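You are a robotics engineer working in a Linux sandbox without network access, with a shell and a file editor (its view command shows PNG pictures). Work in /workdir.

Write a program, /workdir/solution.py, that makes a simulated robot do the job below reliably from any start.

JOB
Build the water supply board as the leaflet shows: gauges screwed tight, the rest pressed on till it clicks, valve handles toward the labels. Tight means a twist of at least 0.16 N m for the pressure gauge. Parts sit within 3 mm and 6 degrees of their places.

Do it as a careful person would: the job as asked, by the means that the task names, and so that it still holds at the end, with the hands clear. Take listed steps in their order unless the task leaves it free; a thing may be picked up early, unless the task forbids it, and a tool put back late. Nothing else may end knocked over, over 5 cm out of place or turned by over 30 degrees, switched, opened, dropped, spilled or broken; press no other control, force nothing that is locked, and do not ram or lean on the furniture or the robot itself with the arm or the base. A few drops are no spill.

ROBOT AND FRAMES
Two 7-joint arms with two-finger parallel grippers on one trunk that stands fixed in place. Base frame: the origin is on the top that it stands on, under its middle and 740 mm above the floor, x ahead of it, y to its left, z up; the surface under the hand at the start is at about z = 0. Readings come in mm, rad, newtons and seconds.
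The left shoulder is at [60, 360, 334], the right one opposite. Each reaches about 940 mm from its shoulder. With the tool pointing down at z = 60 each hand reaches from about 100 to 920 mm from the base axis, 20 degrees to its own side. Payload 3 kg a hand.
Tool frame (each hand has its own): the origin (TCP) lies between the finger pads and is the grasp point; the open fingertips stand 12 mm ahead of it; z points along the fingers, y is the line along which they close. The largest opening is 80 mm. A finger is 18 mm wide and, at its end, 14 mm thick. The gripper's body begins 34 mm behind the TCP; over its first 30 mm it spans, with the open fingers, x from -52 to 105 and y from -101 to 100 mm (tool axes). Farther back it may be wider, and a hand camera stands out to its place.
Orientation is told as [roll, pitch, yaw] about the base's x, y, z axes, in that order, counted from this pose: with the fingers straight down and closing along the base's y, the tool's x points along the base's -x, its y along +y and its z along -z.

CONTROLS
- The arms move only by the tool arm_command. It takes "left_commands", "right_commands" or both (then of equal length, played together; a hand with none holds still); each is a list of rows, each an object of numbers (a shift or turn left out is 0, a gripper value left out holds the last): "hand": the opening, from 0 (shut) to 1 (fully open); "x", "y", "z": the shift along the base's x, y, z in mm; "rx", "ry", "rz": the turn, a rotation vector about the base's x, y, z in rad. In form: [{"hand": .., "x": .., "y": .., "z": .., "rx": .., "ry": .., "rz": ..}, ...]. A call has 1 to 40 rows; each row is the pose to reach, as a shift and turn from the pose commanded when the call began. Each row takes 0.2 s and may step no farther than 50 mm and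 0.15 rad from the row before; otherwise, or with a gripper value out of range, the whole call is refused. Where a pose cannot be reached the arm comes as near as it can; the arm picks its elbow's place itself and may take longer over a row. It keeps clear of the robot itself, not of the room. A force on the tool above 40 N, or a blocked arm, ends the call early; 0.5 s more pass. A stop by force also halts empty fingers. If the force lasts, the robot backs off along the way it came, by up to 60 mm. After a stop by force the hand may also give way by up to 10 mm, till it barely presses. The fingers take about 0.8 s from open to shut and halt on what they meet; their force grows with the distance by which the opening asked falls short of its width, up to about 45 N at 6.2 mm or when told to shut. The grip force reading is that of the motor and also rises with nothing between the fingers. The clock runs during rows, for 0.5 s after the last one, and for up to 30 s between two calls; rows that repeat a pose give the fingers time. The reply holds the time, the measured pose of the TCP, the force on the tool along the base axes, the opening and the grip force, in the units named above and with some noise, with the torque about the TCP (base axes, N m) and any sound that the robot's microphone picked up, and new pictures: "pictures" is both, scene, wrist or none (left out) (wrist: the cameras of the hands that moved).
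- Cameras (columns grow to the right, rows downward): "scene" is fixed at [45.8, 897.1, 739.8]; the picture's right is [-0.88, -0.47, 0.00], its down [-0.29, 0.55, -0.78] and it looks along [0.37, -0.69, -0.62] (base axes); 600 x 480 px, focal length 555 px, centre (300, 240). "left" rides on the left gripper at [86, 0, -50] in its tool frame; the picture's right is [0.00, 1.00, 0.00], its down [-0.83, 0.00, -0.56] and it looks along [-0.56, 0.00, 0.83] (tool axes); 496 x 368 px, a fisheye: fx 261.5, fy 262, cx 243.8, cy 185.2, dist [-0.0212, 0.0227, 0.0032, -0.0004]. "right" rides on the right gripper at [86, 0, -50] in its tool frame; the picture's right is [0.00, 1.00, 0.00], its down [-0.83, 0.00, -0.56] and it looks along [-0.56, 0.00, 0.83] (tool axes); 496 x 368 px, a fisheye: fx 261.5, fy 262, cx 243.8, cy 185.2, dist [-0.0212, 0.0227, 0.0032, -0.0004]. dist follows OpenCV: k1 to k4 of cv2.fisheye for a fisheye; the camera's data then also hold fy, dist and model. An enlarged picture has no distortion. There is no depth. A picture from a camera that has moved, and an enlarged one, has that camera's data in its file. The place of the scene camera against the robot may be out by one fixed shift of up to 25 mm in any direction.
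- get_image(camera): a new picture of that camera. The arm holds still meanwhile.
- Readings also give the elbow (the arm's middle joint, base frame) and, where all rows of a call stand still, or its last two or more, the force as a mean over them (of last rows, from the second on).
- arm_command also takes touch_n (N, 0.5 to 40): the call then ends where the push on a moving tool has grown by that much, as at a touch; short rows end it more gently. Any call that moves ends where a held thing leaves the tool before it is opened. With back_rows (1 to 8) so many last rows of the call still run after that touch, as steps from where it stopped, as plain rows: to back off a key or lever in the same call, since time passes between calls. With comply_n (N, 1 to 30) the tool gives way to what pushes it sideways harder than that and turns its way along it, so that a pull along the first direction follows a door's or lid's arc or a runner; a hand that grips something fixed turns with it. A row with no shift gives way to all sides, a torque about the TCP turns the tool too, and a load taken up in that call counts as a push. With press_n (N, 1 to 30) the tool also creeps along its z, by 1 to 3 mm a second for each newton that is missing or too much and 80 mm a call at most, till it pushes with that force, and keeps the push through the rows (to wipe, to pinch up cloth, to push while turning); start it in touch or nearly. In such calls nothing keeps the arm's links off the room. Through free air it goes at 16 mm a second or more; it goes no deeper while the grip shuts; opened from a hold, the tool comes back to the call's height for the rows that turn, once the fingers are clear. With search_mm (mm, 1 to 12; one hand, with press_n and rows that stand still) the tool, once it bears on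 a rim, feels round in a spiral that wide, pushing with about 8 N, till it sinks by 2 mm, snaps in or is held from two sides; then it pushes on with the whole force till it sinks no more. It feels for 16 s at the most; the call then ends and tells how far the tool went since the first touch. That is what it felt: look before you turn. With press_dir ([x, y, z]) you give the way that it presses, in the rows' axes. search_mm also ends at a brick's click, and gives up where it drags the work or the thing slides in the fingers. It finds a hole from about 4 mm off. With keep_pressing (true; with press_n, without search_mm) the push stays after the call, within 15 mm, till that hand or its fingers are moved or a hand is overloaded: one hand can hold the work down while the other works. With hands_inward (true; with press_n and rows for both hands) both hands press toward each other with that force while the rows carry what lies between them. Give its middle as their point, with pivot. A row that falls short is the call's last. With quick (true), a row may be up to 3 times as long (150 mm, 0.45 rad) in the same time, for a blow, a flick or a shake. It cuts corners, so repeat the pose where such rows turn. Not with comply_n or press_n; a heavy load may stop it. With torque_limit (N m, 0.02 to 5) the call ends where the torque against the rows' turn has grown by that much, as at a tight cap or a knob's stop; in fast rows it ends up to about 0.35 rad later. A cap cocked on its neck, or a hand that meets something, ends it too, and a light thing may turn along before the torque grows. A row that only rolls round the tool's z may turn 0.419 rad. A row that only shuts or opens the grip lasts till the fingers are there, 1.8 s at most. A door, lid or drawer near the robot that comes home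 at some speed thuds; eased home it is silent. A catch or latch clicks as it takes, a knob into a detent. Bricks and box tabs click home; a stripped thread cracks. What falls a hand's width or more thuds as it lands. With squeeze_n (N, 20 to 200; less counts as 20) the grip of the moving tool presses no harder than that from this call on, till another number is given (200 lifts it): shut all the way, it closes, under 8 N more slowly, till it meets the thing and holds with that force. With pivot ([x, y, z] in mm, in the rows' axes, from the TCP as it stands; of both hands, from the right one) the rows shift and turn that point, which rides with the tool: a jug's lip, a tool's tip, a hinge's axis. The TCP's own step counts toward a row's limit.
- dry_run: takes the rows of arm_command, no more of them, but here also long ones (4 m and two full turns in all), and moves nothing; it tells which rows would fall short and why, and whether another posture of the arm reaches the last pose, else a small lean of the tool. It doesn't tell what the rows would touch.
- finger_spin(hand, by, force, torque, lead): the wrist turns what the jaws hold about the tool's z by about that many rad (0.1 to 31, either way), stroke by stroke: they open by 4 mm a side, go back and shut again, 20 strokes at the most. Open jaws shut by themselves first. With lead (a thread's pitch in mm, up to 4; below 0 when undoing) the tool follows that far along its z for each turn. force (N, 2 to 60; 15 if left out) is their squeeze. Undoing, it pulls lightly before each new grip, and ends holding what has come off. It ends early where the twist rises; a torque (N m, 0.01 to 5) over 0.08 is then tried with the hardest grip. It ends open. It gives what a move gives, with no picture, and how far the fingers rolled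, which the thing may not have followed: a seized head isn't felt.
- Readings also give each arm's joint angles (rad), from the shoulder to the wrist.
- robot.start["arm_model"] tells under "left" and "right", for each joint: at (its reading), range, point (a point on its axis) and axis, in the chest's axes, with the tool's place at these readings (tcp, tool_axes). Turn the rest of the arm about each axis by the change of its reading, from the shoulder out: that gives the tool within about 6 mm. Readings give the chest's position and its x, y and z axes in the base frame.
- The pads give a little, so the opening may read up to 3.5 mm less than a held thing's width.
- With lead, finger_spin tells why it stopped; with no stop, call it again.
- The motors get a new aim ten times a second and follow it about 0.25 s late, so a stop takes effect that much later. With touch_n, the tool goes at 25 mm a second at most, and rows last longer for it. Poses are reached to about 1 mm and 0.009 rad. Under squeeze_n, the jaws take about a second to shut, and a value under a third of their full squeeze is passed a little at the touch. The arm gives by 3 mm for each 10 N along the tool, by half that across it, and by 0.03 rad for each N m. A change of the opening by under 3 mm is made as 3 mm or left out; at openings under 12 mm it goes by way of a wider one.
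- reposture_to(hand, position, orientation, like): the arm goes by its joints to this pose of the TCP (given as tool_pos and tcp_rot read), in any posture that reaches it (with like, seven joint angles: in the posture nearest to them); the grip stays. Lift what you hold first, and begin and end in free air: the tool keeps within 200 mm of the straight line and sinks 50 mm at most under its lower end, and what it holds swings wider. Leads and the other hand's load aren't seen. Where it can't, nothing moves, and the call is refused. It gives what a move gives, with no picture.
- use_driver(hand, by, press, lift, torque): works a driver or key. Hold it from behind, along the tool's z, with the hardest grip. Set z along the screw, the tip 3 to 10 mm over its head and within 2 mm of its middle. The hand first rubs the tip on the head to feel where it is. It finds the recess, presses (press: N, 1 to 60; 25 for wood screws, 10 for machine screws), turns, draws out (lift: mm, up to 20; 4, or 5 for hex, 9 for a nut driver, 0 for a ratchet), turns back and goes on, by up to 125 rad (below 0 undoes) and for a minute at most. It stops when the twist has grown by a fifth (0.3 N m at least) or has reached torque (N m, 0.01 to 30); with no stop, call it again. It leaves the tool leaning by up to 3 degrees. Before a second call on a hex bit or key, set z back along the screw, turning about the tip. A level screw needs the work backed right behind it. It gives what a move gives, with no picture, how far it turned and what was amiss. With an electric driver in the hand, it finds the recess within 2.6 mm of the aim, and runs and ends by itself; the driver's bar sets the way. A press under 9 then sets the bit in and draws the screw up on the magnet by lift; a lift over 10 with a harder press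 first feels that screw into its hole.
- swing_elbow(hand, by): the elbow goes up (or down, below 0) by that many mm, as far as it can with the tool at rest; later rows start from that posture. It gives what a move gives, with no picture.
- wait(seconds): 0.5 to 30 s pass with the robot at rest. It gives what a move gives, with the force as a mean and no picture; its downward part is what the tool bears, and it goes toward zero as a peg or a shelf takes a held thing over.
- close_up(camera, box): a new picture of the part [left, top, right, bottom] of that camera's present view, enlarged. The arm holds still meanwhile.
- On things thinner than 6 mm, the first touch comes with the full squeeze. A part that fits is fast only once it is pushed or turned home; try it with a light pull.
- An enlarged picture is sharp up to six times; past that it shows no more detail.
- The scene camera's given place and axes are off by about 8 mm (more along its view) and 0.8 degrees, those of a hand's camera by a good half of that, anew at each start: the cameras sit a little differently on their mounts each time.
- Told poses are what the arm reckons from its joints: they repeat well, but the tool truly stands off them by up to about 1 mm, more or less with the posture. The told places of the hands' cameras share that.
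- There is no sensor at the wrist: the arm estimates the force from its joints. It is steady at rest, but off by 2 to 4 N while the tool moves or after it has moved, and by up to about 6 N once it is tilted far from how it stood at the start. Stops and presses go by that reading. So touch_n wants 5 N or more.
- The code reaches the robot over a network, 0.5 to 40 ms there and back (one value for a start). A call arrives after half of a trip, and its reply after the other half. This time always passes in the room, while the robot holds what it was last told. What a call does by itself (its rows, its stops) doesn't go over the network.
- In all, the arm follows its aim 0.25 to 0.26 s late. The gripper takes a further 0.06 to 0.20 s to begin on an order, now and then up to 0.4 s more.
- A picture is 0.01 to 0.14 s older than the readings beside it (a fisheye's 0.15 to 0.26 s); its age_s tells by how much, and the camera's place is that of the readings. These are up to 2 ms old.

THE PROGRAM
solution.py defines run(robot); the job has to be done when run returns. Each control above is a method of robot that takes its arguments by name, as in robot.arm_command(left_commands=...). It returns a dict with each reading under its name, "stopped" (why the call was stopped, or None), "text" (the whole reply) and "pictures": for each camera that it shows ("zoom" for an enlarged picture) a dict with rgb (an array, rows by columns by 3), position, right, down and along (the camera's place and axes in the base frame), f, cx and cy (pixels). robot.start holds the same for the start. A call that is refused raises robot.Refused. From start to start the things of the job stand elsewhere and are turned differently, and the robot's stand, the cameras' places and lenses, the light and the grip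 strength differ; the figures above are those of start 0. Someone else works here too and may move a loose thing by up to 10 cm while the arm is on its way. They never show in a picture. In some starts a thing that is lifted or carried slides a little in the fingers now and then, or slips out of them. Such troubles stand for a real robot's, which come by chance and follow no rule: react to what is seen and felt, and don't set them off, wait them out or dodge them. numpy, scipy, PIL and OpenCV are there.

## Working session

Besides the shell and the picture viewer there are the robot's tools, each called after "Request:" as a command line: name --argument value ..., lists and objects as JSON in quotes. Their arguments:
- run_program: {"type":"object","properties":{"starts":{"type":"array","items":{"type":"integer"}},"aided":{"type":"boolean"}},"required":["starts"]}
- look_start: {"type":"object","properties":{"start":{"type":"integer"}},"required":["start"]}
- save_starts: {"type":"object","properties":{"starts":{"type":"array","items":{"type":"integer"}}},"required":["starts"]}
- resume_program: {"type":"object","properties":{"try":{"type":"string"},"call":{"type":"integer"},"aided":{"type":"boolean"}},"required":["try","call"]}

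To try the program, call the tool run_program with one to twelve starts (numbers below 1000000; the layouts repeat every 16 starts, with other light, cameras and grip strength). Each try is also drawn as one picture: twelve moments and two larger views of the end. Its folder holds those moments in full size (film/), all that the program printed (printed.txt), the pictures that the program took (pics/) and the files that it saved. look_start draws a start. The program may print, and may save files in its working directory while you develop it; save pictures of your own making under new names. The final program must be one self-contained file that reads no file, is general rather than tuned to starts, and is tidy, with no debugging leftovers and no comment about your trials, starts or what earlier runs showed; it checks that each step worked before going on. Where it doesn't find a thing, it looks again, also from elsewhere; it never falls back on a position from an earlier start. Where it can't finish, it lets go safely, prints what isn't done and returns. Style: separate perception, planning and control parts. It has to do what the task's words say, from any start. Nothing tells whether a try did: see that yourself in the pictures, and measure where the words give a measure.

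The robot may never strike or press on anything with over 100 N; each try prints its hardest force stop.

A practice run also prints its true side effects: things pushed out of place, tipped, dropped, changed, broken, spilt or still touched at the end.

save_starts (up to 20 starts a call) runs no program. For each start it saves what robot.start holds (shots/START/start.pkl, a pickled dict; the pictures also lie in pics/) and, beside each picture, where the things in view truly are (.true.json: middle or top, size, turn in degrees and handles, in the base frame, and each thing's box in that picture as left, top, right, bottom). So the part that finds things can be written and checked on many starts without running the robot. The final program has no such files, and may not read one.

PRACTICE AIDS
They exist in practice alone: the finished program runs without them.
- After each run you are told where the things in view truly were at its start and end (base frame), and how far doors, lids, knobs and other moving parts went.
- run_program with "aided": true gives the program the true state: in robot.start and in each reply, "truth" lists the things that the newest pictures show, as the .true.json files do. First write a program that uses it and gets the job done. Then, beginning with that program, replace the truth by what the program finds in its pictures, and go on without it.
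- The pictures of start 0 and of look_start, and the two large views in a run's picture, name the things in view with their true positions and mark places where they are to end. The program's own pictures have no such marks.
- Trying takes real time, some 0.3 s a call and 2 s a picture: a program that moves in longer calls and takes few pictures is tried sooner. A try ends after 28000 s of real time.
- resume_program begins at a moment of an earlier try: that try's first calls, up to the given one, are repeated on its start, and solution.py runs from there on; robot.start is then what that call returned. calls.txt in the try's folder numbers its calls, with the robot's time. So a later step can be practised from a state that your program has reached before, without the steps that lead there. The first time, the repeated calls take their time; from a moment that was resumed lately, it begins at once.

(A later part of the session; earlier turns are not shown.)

```bash
cd /workdir; cat src/60_job.py
```

```text
# ======================================================================================================
# The job
# ======================================================================================================

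class Crew:
    """The two arms at the bench: one works while the other keeps out of the way."""

    def __init__(self, robot):
        self.rig = Rig(robot)
        self.arms, self.bench = self.rig.arms, None

    def space(self, arm):
        other = self.arms[OTHER[arm.hand]]
        if self.bench is None:
            return Space(arm.hand, NOTHING, other.joints, floor=360)
        obstacles = self.bench.obstacles() + (other.part.body if other.load else NOTHING)
        space = Space(arm.hand, obstacles, other.joints, self.bench.lane())
        return space.carrying(arm.load, arm.grasp) if arm.load else space

    def travel(self, arm, posture):
        return arm.travel(self.space(arm), posture)

    def park(self, arm):
        while joint_distance(arm.joints, PARKED) > 0.2 and not self.travel(arm, PARKED):
            if not arm.step_back():
                raise Setback(f'the {arm.hand} arm found no way to its rest')
        arm.trail.clear()

    def use(self, hand):
        self.park(self.arms[OTHER[hand]])
        return self.arms[hand]

    def can_start(self, arm, way):
        """Brings an arm to the start of a way. Returns whether it is there and can follow the way."""
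        return self.travel(arm, way.posture) and arm.can_follow(way.poses[1:])

    def come_down(self, arm, ways):
        """Brings an arm over the end of the first way that it can follow. Returns that end, or None."""
        for way in itertools.islice(ways, 6):
            if self.can_start(arm, way):
                arm.way = way
                arm.move(way.poses[1])
                return way.poses[2]
        return None


class Scout:
    """Looks about, and keeps what is known of the bench up to date."""

    def __init__(self, crew):
        self.crew, self.pitches = crew, itertools.cycle((210, 210, 170))

    @property
    def bench(self):
        return self.crew.bench

    def scenery(self):
        return self.bench.furniture() if self.bench else NOTHING

    def aim(self, arm, points, distance, earlier=(), blockers=NOTHING, **limits):
        """Brings the arm's camera to where it sees the points. Returns whether it could."""
        other = self.crew.arms[OTHER[arm.hand]]
        blockers += self.scenery() + TRUNK + arm_body(other.hand, other.joints)
        posture = plan_look(self.crew.space(arm), arm.joints, points, distance, blockers,
                            [view.eye for view in earlier], **limits)
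        arm.open(80)
        return posture is not None and self.crew.travel(arm, posture)

    def get_bearings(self):
        """Finds the board, and learns from its labels how the cameras really sit."""
        for arm in self.crew.arms.values():
            arm.move(shift(z=max(0.0, 430 - arm.pose[2, 3])) @ arm.pose)
        for hand, (x, y) in itertools.product(HANDS, ((330, 0), (400, 200), (400, -200))):
            arm = self.crew.use(hand)
            if not self.aim(arm, np.array([(x, y, 0.0)]), 530, elevations=(72, 86)):
                continue
            board = find_board(arm.picture())
            if board is None:
                continue
            self.crew.bench = Bench(board)
            views = [view for hand in HANDS for view in self.view_labels(self.crew.use(hand))]
            self.bench.board, scores = calibrate(board, views)
            if np.median(scores) > 0.6:
                return
            self.crew.bench = None
        raise Setback('the board was not found')

    def view_labels(self, arm):
        side, views = SIDE[arm.hand], []
        for y, distance, azimuth in ((0, 400, 180), (110, 210, 180), (-100, 210, 180), (-100, 210, 270),
                                     (0, 400, 270), (110, 210, 90), (0, 380, 90), (0, 210, 30)):
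            centre = carry(self.bench.board, (-40, side * y, BOARD_TOP))
            if self.aim(arm, centre[None], distance, azimuths=[side * azimuth + k for k in (0, -20, 20)]):
                views.append(arm.close_up(centre, 0.68 * distance))
        return views

    def search(self, near=None):
        """Looks for the parts that are missing: near a point first, then all over the bench."""
        for around in ([] if near is None else [near]) + [None]:
            if any(map(self.bench.missing, KINDS_OF_PART)):
                self.survey(around)

    def survey(self, around):
        """Looks over the bench, or over all near a point, square by square and from two sides."""
        bench, pitch = self.bench, next(self.pitches)
        tiles = [Tile(centre + BOARD_TOP * UP, pitch / 2, bench.furniture() + TRUNK)
                 for centre in bench.grid(pitch, pitch / 2) if around is None or np.abs(centre - around)[:2].max() < 250]
        for hand in HANDS:
            for tile in sorted(tiles, key=lambda tile: -SIDE[hand] * tile.centre[1]):
                for _ in range(3 if SIDE[hand] * tile.centre[1] > -60 else 0):
                    if tile.is_seen() or not self.aim(self.crew.use(hand), tile.unseen(), 2 * pitch, tile.views,
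                                                      elevations=(62, 78)):
                        break
                    arm = self.crew.arms[hand]
                    sight = arm.sight(self.scenery())
                    for other in tiles:
                        if other is tile or other.gains_by(sight):
                            other.add(arm.close_up(other.centre, other.half + 60, self.scenery()))
        self.interpret([tile for tile in tiles if tile.views], around is None)

    def interpret(self, tiles, is_whole):
        """Brings the list of loose parts up to date from the tiles of a survey."""
        if not tiles:
            return
        bench = self.bench
        bench.loose = [part for part in bench.loose
                       if not (part.kind in FITTINGS and any(tile.holds(part.centre) for tile in tiles))]
        views = [view for tile in tiles for view in tile.views]
        centres = np.array([tile.centre for tile in tiles])
        middle = (centres.min(0) + centres.max(0)) / 2
        overview = Patch(middle, np.abs(centres - middle).max() + 200, 5, views, bench.things()).merge()
        if is_whole:
            found = find_pegboard(overview, views, BOARD_BASE.moved(bench.board) + bench.furniture())
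            bench.pegboard = NOTHING if found is None else PEGBOARD.moved(found)
        bench.loose += find_parts(overview, views, bench.things(), filter(bench.missing, HEADERS.values()))
        for tile in tiles:
            bench.loose += tile.parts(views, bench.things(), FITTINGS)

    def examine(self, part, hand):
        """Looks at a loose part and its neighbours from close by. Returns the part as it is now known."""
        bench, kind = self.bench, part.kind
        tile = Tile(part.centre, kind.radius + 45, NOTHING)
        standing = sum((other.body for other in bench.fitted.values()), NOTHING)
        for hand, distance in itertools.product((hand, OTHER[hand]), (210, 210, 310)):
            if len(tile.views) < 2:
                arm = self.crew.use(hand)
                if self.aim(arm, carry(part.pose, kind.samples), distance + kind.radius, tile.views, standing):
                    tile.add(arm.close_up(tile.centre, tile.half + 45, self.scenery()))
        if not tile.views:
            return part
        kinds = FITTINGS if kind in FITTINGS else [kind]
        bench.loose = [other for other in bench.loose if not (other.kind in kinds and tile.holds(other.centre))]
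        found = tile.parts(tile.views, bench.things(), kinds)
        bench.loose += found
        alike = [other for other in found if other.kind is kind]
        if not alike:
            raise Setback(f'the {kind.name} is no longer where it was', part.centre)
        return min(alike, key=lambda other: np.linalg.norm(other.centre - part.centre))

    def recheck(self, arm, part):
        """Takes a last look at a loose part from just over it."""
        view = arm.close_up(part.centre, part.kind.radius + 15, self.scenery())
        T, score = fit_pose(part.kind.body, part.pose, [view], self.bench.things([part]).near(part.centre, 200),
                            (3, 3, 0.3, 0.001, 0.001, 0.1), (4, 3, 2, 1.2))
        if score < 0.25:
            raise Setback(f'the {part.kind.name} has moved', part.centre)
        part.pose = T

    def check_grip(self, arm, *helpers):
        """Sees how the part really lies in a hand. Returns that hand's view of it."""
        part = arm.part
        views = [each.close_up(part.centre, part.kind.radius + 25) for each in (arm, *helpers)]
        T, score = fit_held(part, arm.pose, views, self.bench.things().near(part.centre, 100))
        if score > 0.25:
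            arm.grasp = replace(arm.grasp, local=inverse(T) @ arm.pose)
        return views[0], score > 0.25

    def sight_seat(self, arm, place):
        """The pose that the held part is to get, as the hand's camera sees it from just over the place."""
        view, is_sure = self.check_grip(arm)
        if not is_sure:
            raise Setback(f'the {place.kind.name} sits badly in the {arm.hand} hand')
        bench = self.bench
        header = bench.fitted.get(HEADER_PLACES[place.row])
        if header:
            marks, others = header.body.near(bench.seat(place)[:3, 3], 15), bench.things([header])
        else:
            marks, others = BOARD_LABELS.moved(bench.board), BOARD_BASE.moved(bench.board)
        error, score = fit_pose(marks, np.eye(4), [view], others + arm.part.body,
                                (1.5, 1.5, 0.01, 1e-4, 1e-4, 0.003), (3, 2, 1.2))
        seat = (error if score > 0.25 else np.eye(4)) @ bench.seat(place)
        if place.kind.is_round:
            seat = seat @ turn(UP, heading((inverse(seat) @ arm.part.pose)[:3, 0]))
        return seat

    def inspect(self, arm, place, seat):
        """How far a part stands over its seat and is turned from it, or None if it isn't there."""
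        part = Part(place.kind, seat)
        view = arm.close_up(part.centre, part.kind.radius + 15)
        others = self.bench.things([self.bench.fitted[place]]).near(part.centre, 200)
        T, score = fit_pose(part.kind.body, seat, [view], others,
                            (0.3, 0.3, 5, 1e-4, 1e-4, 1e-4 if part.kind.is_round else 0.2), (8, 5, 3, 2, 1.2))
        move, rotation = difference(seat, T)
        return (move[2], rotation[2]) if score > 0.25 else None


class Handler:
    """Picks parts up, passes them from hand to hand and puts them down."""

    def __init__(self, crew, scout):
        self.crew, self.scout, self.bench, self.tried = crew, scout, crew.bench, []

    def picks(self, part, finals=None):
        """Ways to pick a part up: those first that haven't been tried."""
        spare = []
        for pick in plan_picks(part, self.bench.obstacles([part]), finals):
            times = sum(map(pick.resembles, self.tried))
            if times == 0:
                yield pick
            elif times == 1:
                spare.append(pick)
        yield from spare

    def fetch(self, place):
        """Gets a part for the place into a hand, held so that it can be fitted. Returns that arm."""
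        finals = seating_grasps(self.bench, place)
        for _ in range(5):
            part = self.scout.examine(*self.choose(place.kind, finals))
            arm = self.pick_up(self.picks(part, finals))
            if arm:
                return arm if arm.grasp.upright else self.hand_over(arm, finals[OTHER[arm.hand]])
            self.make_room(part)
        raise Setback(f'no {place.kind.name} could be gripped')

    def choose(self, kind, finals):
        """The part to take next, and the hand to look at it with. Those near the board go while there is room."""
        finished = self.bench.finished()

        def rank(part):
            failures = sum(np.linalg.norm(pick.part.centre - part.centre) < 25 for pick in self.tried)
            return failures, finished.distance(part.centre, 2000)

        parts = sorted((part for part in self.bench.loose if part.kind is kind), key=rank)
        if not parts:
            raise Setback(f'no {kind.name} was found')
        pick = next((pick for part in parts for pick in self.picks(part, finals)), None)
        return (pick.part, pick.hand) if pick else (parts[0], nearer_hand(parts[0].centre))

    def pick_up(self, picks):
        """Lifts a part in the first of these ways that an arm can follow. Returns that arm, or None."""
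        for pick in itertools.islice(picks, 6):
            self.tried.append(pick)
            arm, part = self.crew.use(pick.hand), pick.part
            arm.open(pick.grasp.opening)
            if self.crew.come_down(arm, [pick.way]) is not None:
                self.scout.recheck(arm, part)
                arm.move(above(pick.grasp.tool(part), 38))
                arm.take(part.kind, pick.grasp, pick.grasp.tool(part))
                self.bench.loose.remove(part)
                arm.leave()
                return arm
        return None

    def hand_over(self, giver, finals):
        """Passes the part to the other hand, which takes it from above. Returns that arm."""
        crew, taker = self.crew, self.crew.arms[OTHER[giver.hand]]
        taker.open(finals[0].opening)
        for meeting in itertools.islice(plan_meetings(self.bench, giver.hand, giver.grasp, finals, giver.joints), 8):
            if crew.can_start(giver, meeting.giving) and crew.can_start(taker, meeting.taking):
                break
            crew.park(taker)
        else:
            raise Setback('the hands found no way to meet')
        grasp, stand_off = meeting.grasp, taker.pose
        try:
            taker.move(taker.pose @ shift(z=20))
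            self.scout.check_grip(giver, taker)
            if not taking_grasps([grasp], giver.grasp, 0.3):
                raise Setback(f'the {giver.load.name} has shifted too far to be passed on')
            taker.move(giver.part.pose @ grasp.local @ shift(z=-38))
            taker.take(giver.load, grasp, giver.part.pose @ grasp.local)
        except Setback:
            taker.move(taker.pose @ shift(z=-min(40.0, taker.short_of(stand_off))), stand_off)
            raise
        try:
            giver.open(giver.grasp.opening)
        finally:
            giver.move(giver.pose @ STAND_OFF)
        crew.park(giver)
        return taker

    def put_down(self, arm):
        """Lays the held part on a free spot from where it can be taken well."""
        bench, kind = self.bench, arm.load
        self.crew.use(arm.hand)
        self.scout.check_grip(arm)
        finals = seating_grasps(bench, next(p for p in PLACES if p.kind is kind and p not in bench.fitted))
        ways = plan_put_downs(bench, self.crew.space(arm), kind, arm.grasp, arm.pose[:3, 3], finals)
        T = self.crew.come_down(arm, ways)
        if T is None:
            raise Setback(f'there was no room to put the {kind.name} down')
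        arm.feel(shift(z=-8) @ T, 6)
        bench.loose.append(arm.part)
        arm.open(arm.grasp.opening)
        arm.leave()

    def make_room(self, part):
        """Moves a part that can't be taken as it lies to a free spot, or else one of its neighbours."""
        for other in sorted(self.bench.loose, key=lambda other: np.linalg.norm(other.centre - part.centre)):
            if other.body.distance(part.centre, 200) < 130 and any(self.picks(other)):
                arm = self.pick_up(self.picks(part if other is part else self.examined(other)))
                if arm:
                    return self.put_down(arm)
                break
        raise Setback(f'the {part.kind.name} could not be gripped', part.centre)

    def examined(self, part):
        return self.scout.examine(part, nearer_hand(part.centre))

    def clear_board(self):
        """Moves aside the fittings that would be in the way, or out of reach, once the board is full."""
        for _ in range(8):
            part = next((part for part in self.bench.loose
                         if gets_shut_in(self.bench, part) and any(self.picks(part))), None)
            if part is None:
                return
            part = self.examined(part)
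            if gets_shut_in(self.bench, part):
                self.make_room(part)


class Fitter:
    """Fits the parts, and makes good what goes wrong."""

    def __init__(self, crew, scout):
        self.crew, self.scout, self.bench = crew, scout, crew.bench
        self.handler, self.done = Handler(crew, scout), set()

    def build(self):
        for step in STEPS:
            self.persist(self.handler.clear_board, 3)
            for place in step:
                if place.kind not in FITTINGS or HEADER_PLACES[place.row] in self.done:
                    self.persist(lambda: self.fit(place), 8)

    def persist(self, task, attempts):
        """Tries a task again after each setback, once the hands are free and all parts are accounted for."""
        trouble = None
        for _ in range(attempts):
            try:
                self.free_hands()
                if trouble:
                    self.scout.search(trouble.where)
                return task()
            except Setback as setback:
                print(f'Setback: {setback}.')
                trouble = setback

    def free_hands(self):
        for arm in self.crew.arms.values():
            arm.leave()
        for arm in self.crew.arms.values():
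            if arm.load:
                self.handler.put_down(arm)

    def fit(self, place):
        if place in self.bench.fitted:
            return
        arm = self.handler.fetch(place)
        ways = plan_seatings(self.bench, self.crew.space(arm), arm.grasp, place, arm.joints)
        if self.crew.come_down(arm, sorted(ways, key=lambda way: way.cost)) is None:
            raise Setback(f'the {arm.hand} arm could not bring the {place.name} to its place')
        clicks = self.crew.rig.clicks
        seat = self.set_on(arm, place)
        self.bench.fitted[place] = Part(place.kind, seat)
        is_fast = self.screw_in(arm, seat) if place.kind is GAUGE else self.push_home(arm, place, seat, clicks)
        arm.move(shift(z=seat[2, 3] + place.kind.upright[0][2] + 45 - arm.pose[2, 3]) @ arm.pose)
        found = self.scout.inspect(arm, place, seat)
        if found is None and not is_fast:
            del self.bench.fitted[place]
            raise Setback(f'the {place.name} did not stay in its place', seat[:3, 3])
        if is_fast and (found is None or (abs(found[0]) < 3 and abs(found[1]) < 6 * DEG)):
            self.done.add(place)
        arm.leave()

    def set_on(self, arm, place):
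        """Lines the held part up with its place, and lowers it onto it. Returns its seat."""
        depth = place.rim - place.seat[2, 3]
        for _ in range(3):
            for _ in range(3):
                seat = self.scout.sight_seat(arm, place)
                move, rotation = difference(above(seat @ arm.grasp.local), arm.pose)
                arm.move(above(seat @ arm.grasp.local))
                if np.linalg.norm(move) < 3 and np.linalg.norm(rotation) < 2 * DEG:
                    break
            T = seat @ arm.grasp.local
            arm.move(shift(z=depth + 8) @ T)
            arm.feel(shift(z=-2) @ T)
            if place.kind is GAUGE:
                return seat
            if arm.pose[2, 3] - T[2, 3] > depth - 6:
                arm.press(12, 1, search_mm=5)
                arm.ease()
                arm.feel(shift(z=T[2, 3] - 2 - arm.pose[2, 3]) @ arm.pose)
            if arm.pose[2, 3] - T[2, 3] < 7:
                return seat
            arm.move(shift(z=T[2, 3] + 45 - arm.pose[2, 3]) @ arm.pose)
        raise Setback(f'the {place.name} would not go on')

    def push_home(self, arm, place, seat, clicks):
        """Presses a part till it clicks: in the grip, then with the fingertips. Returns whether it did."""
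        rig, kind, opening = self.crew.rig, place.kind, arm.grasp.opening
        if rig.clicks == clicks:
            arm.press(22, 2)
        arm.ease()
        arm.open(opening)
        if rig.clicks == clicks:
            top = pose(carry(seat, (*kind.upright[0][:2], kind.height + FINGERTIP)), arm.pose[:3, :3])
            arm.move(shift(z=10) @ top)
            arm.shut()
            arm.feel(shift(z=-3) @ top)
            for depth in (0, 3, 5, 7, 9):
                if rig.clicks == clicks:
                    arm.press(30, 2)
                    if depth:
                        arm.shove(depth)
                    arm.ease()
            arm.move(shift(z=10) @ top)
            arm.open(opening)
        return rig.clicks > clicks

    def screw_in(self, arm, seat):
        """Screws a gauge that stands in its port tight. Returns whether it got so."""
        arm.press(8, 1.6)
        arm.ease()
        height = arm.part.pose[2, 3] + GAUGE.upright[0][2]
        arm.open(arm.grasp.opening)
        arm.move(pose((*seat[:2, 3], height), axes_from(-UP, arm.pose[:3, 0])))
        arm.shut()
        arm.press(8, 1.6)
        return arm.screw(GAUGE_TORQUE)


def run(robot):
    done = set()
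    crew = Crew(robot)
    try:
        scout = Scout(crew)
        scout.get_bearings()
        scout.search()
        fitter = Fitter(crew, scout)
        done = fitter.done
        fitter.build()
        fitter.persist(lambda: [crew.park(arm) for arm in crew.arms.values()], 3)
    except Setback as setback:
        print(f'Gave up: {setback}.')
    left = [place.name for place in PLACES if place not in done]
    print(f'Not done: {", ".join(left)}.' if left else 'The water supply board is built.')
```

```bash
cd /workdir; cat dev/hooks.py dev/mk.sh dev/ed.py dev/lg.py dev/jb.py dev/t_j1.py dev/t_g1.py dev/t_g2.py
```

```text
# ---- development hooks ----
import pickle as _pk, time as _tm, functools as _ft, traceback as _tb
np.set_printoptions(precision=1,suppress=True,linewidth=200)
_LOG=[]; _CALLS=[]; _FITS=[]; _T0=_tm.time(); _S={'t':0,'n':0,'truth':None,'depth':0}
_F=open('log.txt','w')
_KINDS={'hot ball valve':VALVES['red'],'cold ball valve':VALVES['blue'],'brass end stop':STOP,'pressure gauge':GAUGE,'hot water header':HEADERS['red'],'cold water header':HEADERS['blue']}
def _say(*a): print('%4d %5.0f %5.0f'%(_S['n'],_S['t'],_tm.time()-_T0),' '*_S['depth'],*a,file=_F,flush=True)
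_print=print
def print(*a,**k):
    if 'file' not in k: _say('PRINT',*a)
    _print(*a,**k)
_call=Rig.call
def _logged(self,control,**a):
    class R:
        Refused=self.robot.Refused
    robot=self.robot
    def f(**a):
        try: r=getattr(robot,control)(**a)
        except robot.Refused as e:
            _CALLS.append((_S['n'],control,a,None)); _say('[refused]',control,str(e)[:200]); raise
        _S['n']+=1; _CALLS.append((_S['n'],control,a,{k:v for k,v in r.items() if k not in('pictures','text','truth')}))
        _S['t']=r.get('time_s',_S['t'])
        if control in('get_image','close_up'):
            pic=list(r['pictures'].values())[0]; _S['truth']=r.get('truth')
            _LOG.append(dict(pic=pic,cam=a['camera'],tag=control,n=_S['n'],state={k:v for k,v in {**self.readings,**r}.items() if k.startswith(('left_','right_'))},truth=r.get('truth')))
            pic['index']=len(_LOG)-1
        else:
            odd=[f'{k}: {str(v)[:130]}' for k,v in r.items() if 'short' in k or 'reach' in k or k=='heard' or (k=='stopped' and v)]
            if control=='finger_spin' or 'search_mm' in a: odd.append(' | '.join(l for l in r['text'].split('\n') if not l.startswith(('left_','right_','chest','time')))[:400])
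            if odd: _say('[%s]'%control,*odd)
        return r
    setattr(R,control,staticmethod(f)); self.robot=R
    try: return _call(self,control,**a)
    finally: self.robot=robot
Rig.call=_logged
_vinit=View.__init__
def _vi(self,picture,*a,**k):
    _vinit(self,picture,*a,**k); self.index=picture.get('index')
View.__init__=_vi
def _tilt(T): return angle_between(T[:3,2],UP)/DEG
def _vs_truth(p):
    ts=[t for t in _S['truth'] or [] if _KINDS.get(t['name']) is p.kind]
    if not ts: return ''
    t=min(ts,key=lambda t:np.linalg.norm(p.centre-t['centre']))
    return f"err{p.centre-t['centre']} tilt {_tilt(p.pose):.0f}/{t['tilt']}"
def _d(x):
    if isinstance(x,Part): return f'<{x.kind.name} {x.centre.round().astype(int).tolist()} t{_tilt(x.pose):.0f}>'
    if isinstance(x,Arm): return x.hand
    if isinstance(x,(Place,Kind)): return x.name
    if isinstance(x,Grasp): return f"{'UP' if x.upright else 'side'} w{x.width:.0f}+{x.spare:.0f} at{x.local[:3,3]} m{x.merit:.1f}"+(' SKEW' if x.skew else '')
    if isinstance(x,np.ndarray): return str(x[:3,3])+f't{min(_tilt(x),180-_tilt(x)):.0f}' if x.shape==(4,4) else str(x) if x.size<8 else ''
    if isinstance(x,(float,np.floating)): return f'{x:.2f}'
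    if isinstance(x,tuple): return '('+' '.join(map(_d,x))+')'
    if isinstance(x,(str,int,bool,np.bool_)) or x is None: return str(x)
    return ''
def _trace(cls,name,after=None,enter=True):
    f=getattr(cls,name)
    @_ft.wraps(f)
    def g(self,*a,**k):
        head=' '.join(filter(None,[name,_d(self),*map(_d,a),*[f'{n}={_d(v)}' for n,v in k.items()]]))
        if enter: _say(head)
        _S['depth']+=1
        try: r=f(self,*a,**k)
        except Setback as e:
            _S['depth']-=1
            if not hasattr(e,'told'): e.told=True; _say(head,'!!',e)
            raise
        _S['depth']-=1
        if after or not enter: _say('=' if enter else head+' =',_d(r),after(self,r,*a) if after else '')
        return r
    setattr(cls,name,g)
def _state(arm,*a): return f"at {arm.pose[:3,3]} F{arm.reading('force')} w{arm.opening:.1f}"
for _n in ('take','feel','press','shove','ease','screw','shut'): _trace(Arm,_n,_state,False)
for _n in ('fetch','pick_up','hand_over','put_down','make_room','clear_board'): _trace(Handler,_n)
for _n in ('fit','set_on','push_home','screw_in'): _trace(Fitter,_n)
_trace(Scout,'get_bearings',lambda s,r:f'{s.bench.board[:3,3]} {heading(s.bench.board[:3,0])/DEG:.2f}')
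_trace(Scout,'survey',lambda s,r,*a:' '.join(map(_d,s.bench.loose)))
_trace(Scout,'examine',lambda s,r,*a:_vs_truth(r)+f' c{r.certainty:.2f}')
_trace(Scout,'recheck',lambda s,r,arm,p:_vs_truth(p)+' '+_S['fit'],False)
_trace(Scout,'check_grip',lambda s,r,arm,*a:_d(arm.grasp)+' '+_vs_truth(arm.part)+' '+_S['fit'],False)
_trace(Scout,'sight_seat',lambda s,r,arm,pl:f"off{(r-s.bench.seat(pl))[:3,3]} "+_S['fit'],False)
_trace(Scout,'inspect',lambda s,r,arm,pl,seat:_vs_truth(Part(pl.kind,seat))+' '+_S['fit'],False)
_travel=Arm.travel
def _tr(self,space,goal):
    r=_travel(self,space,goal)
    if not r: _say('travel failed',self.hand,self.joints,goal)
    return r
Arm.travel=_tr
_fit_pose=fit_pose
def fit_pose(body,T,views,others,spread,*a,**k):
    import sys
    r=_fit_pose(body,T,views,others,spread,*a,**k); who=sys._getframe(1).f_code.co_name
    if who in('recheck','sight_seat','inspect'): _note(who,body,T,views,others,r)
    return r
_fit_held=fit_held
def fit_held(part,tool,views,others,*a,**k):
    r=_fit_held(part,tool,views,others,*a,**k); _note('held',part.kind.body,part.pose,views,others,r,tool=tool); return r
def _plain(b): return [(s.colour,s.corners,s.frame,s.half,s.is_round) for s in b.solids]
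def _note(who,body,T,views,others,r,**more):
    c=body.centres.mean(0); rot=difference(T,r[0])[1]/DEG
    _S['fit']=f'#{len(_FITS)} s{r[1]:.2f} d{carry(r[0],c)-carry(T,c)} r{rot}'
    _FITS.append(dict(who=who,body=_plain(body),T=T,T1=r[0],score=r[1],others=_plain(others),views=[(v.index,v.calibration.offset.copy(),v.calibration.cast,_plain(v.cover)) for v in views],**more))
_interpret=Scout.interpret
def _int(self,tiles,*a):
    _SURVEYS.append(dict(board=self.bench.board,tiles=[(t.centre,[v.index for v in t.views]) for t in tiles],cal={h:(x.calibration.offset,x.calibration.cast) for h,x in self.crew.arms.items()}))
    return _interpret(self,tiles,*a)
_SURVEYS=[]; Scout.interpret=_int
_fit=Fitter.fit
def _snap(self,place):
    b=self.bench
    _SNAPS.append(dict(n=_S['n'],place=PLACES.index(place),board=b.board,peg=_plain(b.pegboard),loose=[(p.kind.name,p.pose) for p in b.loose],fitted={PLACES.index(k):p.pose for k,p in b.fitted.items()},done=[PLACES.index(p) for p in self.done],cal={h:(x.calibration.offset,x.calibration.cast) for h,x in self.crew.arms.items()}))
    _pk.dump(_SNAPS,open('snaps.pkl','wb'))
    return _fit(self,place)
_SNAPS=[]; Fitter.fit=_snap
_run=run
def run(robot):
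    try: _run(robot)
    except Exception: _say(_tb.format_exc()); raise
    finally:
        for e in _LOG: e['pic']=dict(e['pic'],rgb=cv2.imencode('.png',np.ascontiguousarray(e['pic']['rgb']))[1])
        _pk.dump(dict(log=_LOG,calls=_CALLS,fits=_FITS,surveys=_SURVEYS),open('job.pkl','wb'))
#!/bin/bash
cd /workdir; cat src/*.py dev/hooks.py "$@" > solution.py; python -m py_compile solution.py && wc -l solution.py
def sub(f,a,b,n=1):
    f='/workdir/src/'+f; s=open(f).read(); assert s.count(a)>=1,(f,a); assert n!=1 or s.count(a)==1,('many',f,a); open(f,'w').write(s.replace(a,b))
import sys,re,glob
# lg.py run [from_call to_call]
d=sorted(glob.glob(f'/workdir/runs/{sys.argv[1]}*'))[-1]; a,b=(map(int,sys.argv[2:4]) if len(sys.argv)>3 else (0,10**9)); ref=0
for l in open(d+'/log.txt'):
    m=re.match(r' *(\d+) +(\d+) +(\d+)',l)
    if m and not a<=int(m[1])<=b: continue
    if 'every row is in reach' in l or 'changed by as much' in l or re.search(r'  (shut|ease) ',l) or re.search(r' take \w+ .* = None',l) and 0: continue
    if 'found no way there' in l: ref+=1; continue
    l=re.sub(r'stopped \((left|right) hand\): |\(the readings are from.*| = None','',l.rstrip()); l=re.sub(r'\[ +','[',l); l=re.sub(r'(?<=\S) +',' ',l[16:]) if m else l
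    l=l.replace('. ',' ').replace('.]',']').replace(' ]',']').replace('-0 ','0 ').replace('-0]','0]').replace('right','R').replace('left','L')
    print((f'{m[1]} {m[3]}s' if m else '')+(f' ({ref} refused)' if ref else ''),l[:int(sys.argv[4]) if len(sys.argv)>4 else 190]); ref=0
exec(open('/workdir/dev/lib.py').read())
class Job:
    def __init__(s,run):
        s.dir=sorted(glob.glob(f'/workdir/runs/{run}*'))[-1]; D=pickle.load(open(s.dir+'/job.pkl','rb')); s.log,s.fits,s.surveys,s.calls=D['log'],D['fits'],D['surveys'],D.get('calls')
        s.snaps=pickle.load(open(s.dir+'/snaps.pkl','rb')); s.cal={h:Calibration(*map(np.copy,s.snaps[0]['cal'][h])) for h in HANDS}; s.board=s.snaps[0]['board']
    def view(s,i,cover=None,cal=None):
        e=s.log[i]; pic=dict(e['pic'],rgb=cv2.imdecode(e['pic']['rgb'],1))
        v=View(pic,s.tool(i),(cal or s.cal)[e['cam']],cover_of(e['state'])+TRUNK if cover is None else cover); v.index=i; v.cam=e['cam']; return v
    def tool(s,i,h=None):
        e=s.log[i]; st=e['state']; h=h or e['cam']
        return pose(st[h+'_tool_pos'],Rotation.from_euler('xyz',st[h+'_tcp_rot']).as_matrix())@FINGERS_DOWN
    def fit(s,k):
        f=s.fits[k]; return dict(f,body=unplain(f['body']),others=unplain(f['others']),views=[s.view(v[0],unplain(v[3])) for v in f['views']])
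    def show(s,k,size=400,T=None,half=None):
        f=s.fit(k); b=f['body'].moved(f['T1'] if T is None else T); c=b.corners(); 
        return [overlay(v,[b],((c.min(0)+c.max(0))/2,half or 0.75*np.ptp(c,axis=0).max()),size,f['others']) for v in f['views']]
    def bench(s,k):
        n=s.snaps[k]; b=Bench(n['board']); b.pegboard=unplain(n['peg']); by={x.name:x for x in KINDS_OF_PART}
        b.loose=[Part(by[a],T) for a,T in n['loose']]; b.fitted={PLACES[i]:Part(PLACES[i].kind,T) for i,T in n['fitted'].items()}; return b
def unplain(l): return Body(Solid(*a) for a in l)
def recal(J):
    for c in J.cal.values(): c.offset=np.zeros(6)
    n=[i for i,e in enumerate(J.log) if e['tag']=='close_up'][:16]
    J.board,sc=calibrate(J.board,[J.view(i) for i in n]); return J.board
def kind_of(f):
    return next(k for k in KINDS_OF_PART if len(k.body.solids)==len(f['body'].solids) and all(a.colour==b.colour for a,b in zip(k.body.solids,f['body'].solids)))
def truth_for(J,i,p):
    ts=[t for t in J.log[i]['truth'] or [] if KINDS.get(t['name']) is p.kind]
    return min(ts,key=lambda t:np.linalg.norm(p.centre-t['centre'])) if ts else None
# the whole job's decisions, offline, with ideal arms
import sys; argv=sys.argv; __name__='x'
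exec(open('/workdir/dev/t_g1.py').read())
class FArm:
    def __init__(s,h): s.hand=h; s.load=None; s.joints=HOME; s.pose=np.eye(4)
    def leave(s): pass
    def open(s,w): s.load=None
    def feel(s,T,f): s.pose=shift(z=8)@T; print('        put at',s.part.centre.round())
    part=Arm.part
class FCrew:
    def __init__(s,bench): s.bench=bench; s.arms={h:FArm(h) for h in HANDS}
    def use(s,h): return s.arms[h]
    def space(s,arm): return Space(arm.hand,s.bench.obstacles(),PARKED,s.bench.lane()).carrying(arm.load,arm.grasp)
    def come_down(s,arm,ways):
        w=next(iter(ways),None); return w and w.poses[2]
class FScout:
    def examine(s,p,h): return p
    def check_grip(s,*a): pass
    def search(s,*a): pass
def pick_up(self,picks):
    pk=next(picks,None)
    if not pk: return None
    self.tried.append(pk); arm=self.crew.arms[pk.hand]; arm.load,arm.grasp=pk.part.kind,replace(pk.grasp,skew=0,spare=12); arm.pose=pk.way.poses[0]; arm.joints=pk.way.posture
    self.bench.loose.remove(pk.part); print('     pick',pk.part.kind.name,pk.part.centre.round().astype(int)[:2],gdesc(pk)); return arm
def hand_over(self,giver,finals):
    mt=next(plan_meetings(self.bench,giver.hand,giver.grasp,finals,giver.joints),None)
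    if not mt: raise Setback('no meeting')
    t=self.crew.arms[OTHER[giver.hand]]; t.load,t.grasp=giver.load,mt.grasp; giver.load=None; t.joints=mt.taking.posture; return t
def fit(self,place):
    arm=self.handler.fetch(place); ways=list(plan_seatings(self.bench,self.crew.space(arm),arm.grasp,place,arm.joints))
    if not ways: raise Setback('no seating')
    w=min(ways,key=lambda w:w.cost); print(f'  {place.name} {arm.hand} cost {w.cost:.1f} t {time.process_time()-T0:.0f}',flush=True)
    arm.load=None; self.bench.fitted[place]=Part(place.kind,self.bench.seat(place)); self.done.add(place)
Handler.pick_up=pick_up; Handler.hand_over=hand_over; Fitter.fit=fit
_p=Fitter.persist; Fitter.persist=lambda s,t,n:_p(s,t,min(n,2))
for s in map(int,argv[1:]):
    bench=bench_of(s); print('start',s,bench.board[:2,3].round()); T0=time.process_time()
    bench.loose=[p for p in bench.loose if not (s==2 and np.linalg.norm(p.centre[:2]-(313,50))<5)]
    f=Fitter(FCrew(bench),FScout()); f.build(); print('start',s,'done',len(f.done),'t',round(time.process_time()-T0),flush=True)
exec(open('/workdir/dev/lib.py').read()); exec(open('/workdir/dev/sv.py').read())
BYNAME={k.name:k for k in KINDS.values()}
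def bench_of(s):
    import os
    f=f'my/board{s}.pkl'
    if not os.path.exists(f): pickle.dump(load_survey(s)[0].board,open(f,'wb'))
    bench=Bench(pickle.load(open(f,'rb'))); inv=pickle.load(open(f'my/inv{s}.pkl','rb')); bench.pegboard=PEGBOARD.moved(inv[-1][1])
    bench.loose=[Part(BYNAME[n],T) for n,T in inv[:-1]]; return bench
def gdesc(p):
    g=p.grasp; T=p.way.poses[-1]; e=(p.way.poses[0]-p.way.poses[1])[:3,3].round().astype(int).tolist()
    return f"{p.hand[0]} {'UP' if g.upright else 'side'} w{g.width:.0f}+{g.spare:.0f} at{g.local[:3,3].round().astype(int).tolist()} tilt{angle_between(T[:3,2],-UP)/DEG:.0f} m{g.merit:.1f}"+(' SKEW' if g.skew else '')+(f' e{e}' if e!=[0,0,65] else '')
if __name__=='__main__':
  for s in map(int,sys.argv[1:]):
    bench=bench_of(s); print('start',s,bench.board[:2,3].round()); T0=time.process_time()
    for place in PLACES:
            t0=time.process_time(); finals=seating_grasps(bench,place); t1=time.process_time()
            cands=sorted([p for p in bench.loose if p.kind is place.kind],key=lambda p:bench.finished().distance(p.centre[None],500)[0])
            for part in cands:
                pk=next(plan_picks(part,bench.obstacles([part]),finals),None)
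                if pk: break
                a=next(plan_picks(part,bench.obstacles([part])),None)
                print('    ! no pick',part.kind.name,part.centre.round(),round(tilt_of(part.pose)),'any:',a and gdesc(a))
            t2=time.process_time(); m=''
            bench.loose.remove(part)
            if pk and not pk.grasp.upright:
                mt=next(plan_meetings(bench,pk.hand,pk.grasp,finals[OTHER[pk.hand]],pk.way.posture),None)
                m='! NO MEETING' if mt is None else f"meet{mt.giving.poses[0][:3,3].round().astype(int).tolist()} x{abs(pk.grasp.local[:3,1]@mt.grasp.local[:3,1]):.2f} m{mt.grasp.merit:.1f}"
            print(f"  {place.kind.name:11s} {len(finals['left']):2d}/{len(finals['right']):2d}",part.centre.round().astype(int)[:2],gdesc(pk) if pk else '! NONE',m,f'{t1-t0:.1f} {t2-t1:.1f} {time.process_time()-t2:.1f}',flush=True)
            bench.fitted[place]=Part(place.kind,bench.seat(place))
import sys; argv=sys.argv; __name__='x'
exec(open('/workdir/dev/t_g1.py').read())
from collections import Counter
def why(space,T,opening,obs):
    for k,P in enumerate((T,above(T))):
        o=postures(space.hand,P,144)
        if not len(o): return f'ik{k}'
        if space.room(o,False).max()<MARGIN: return f'room{k}'
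    if not space.reach([above(T),T],HOME,False): return 'cost'
    return 'ok' if plan_way_down(space,T,opening,obs) else 'entry'
def diag(s,xy,skews=((0,),(-20,20),(-35,35))):
    bench=bench_of(s); part=min(bench.loose,key=lambda p:np.linalg.norm(p.centre[:2]-xy)); obs=bench.obstacles([part])
    U=upright_grasps(part.kind); print(s,part.kind.name,xy,'axis',part.pose[:3,2].round(2),'near',sorted(int(np.linalg.norm(p.centre-part.centre)) for p in bench.loose)[1:3])
    for sk in skews:
        G=list(free_grasps(part,obs+TRUNK,np.array(sk)*DEG)); S=[g for g in G[:200] if g.upright or taking_grasps(U,g)]
        print('   ',sk,'free',len(G),'serve',len(S),end=' ')
        for h in HANDS:
            sp=Space(h,obs); print(h[0],dict(Counter(why(sp.carrying(part.kind,g),g.tool(part),g.opening,obs+TRUNK) for g in (S or G)[:25])),end=' ')
        print(flush=True)
        if S: break
if len(argv)>1:
    for a in argv[1:]: s,x,y=map(int,a.split(',')); diag(s,(x,y))
```

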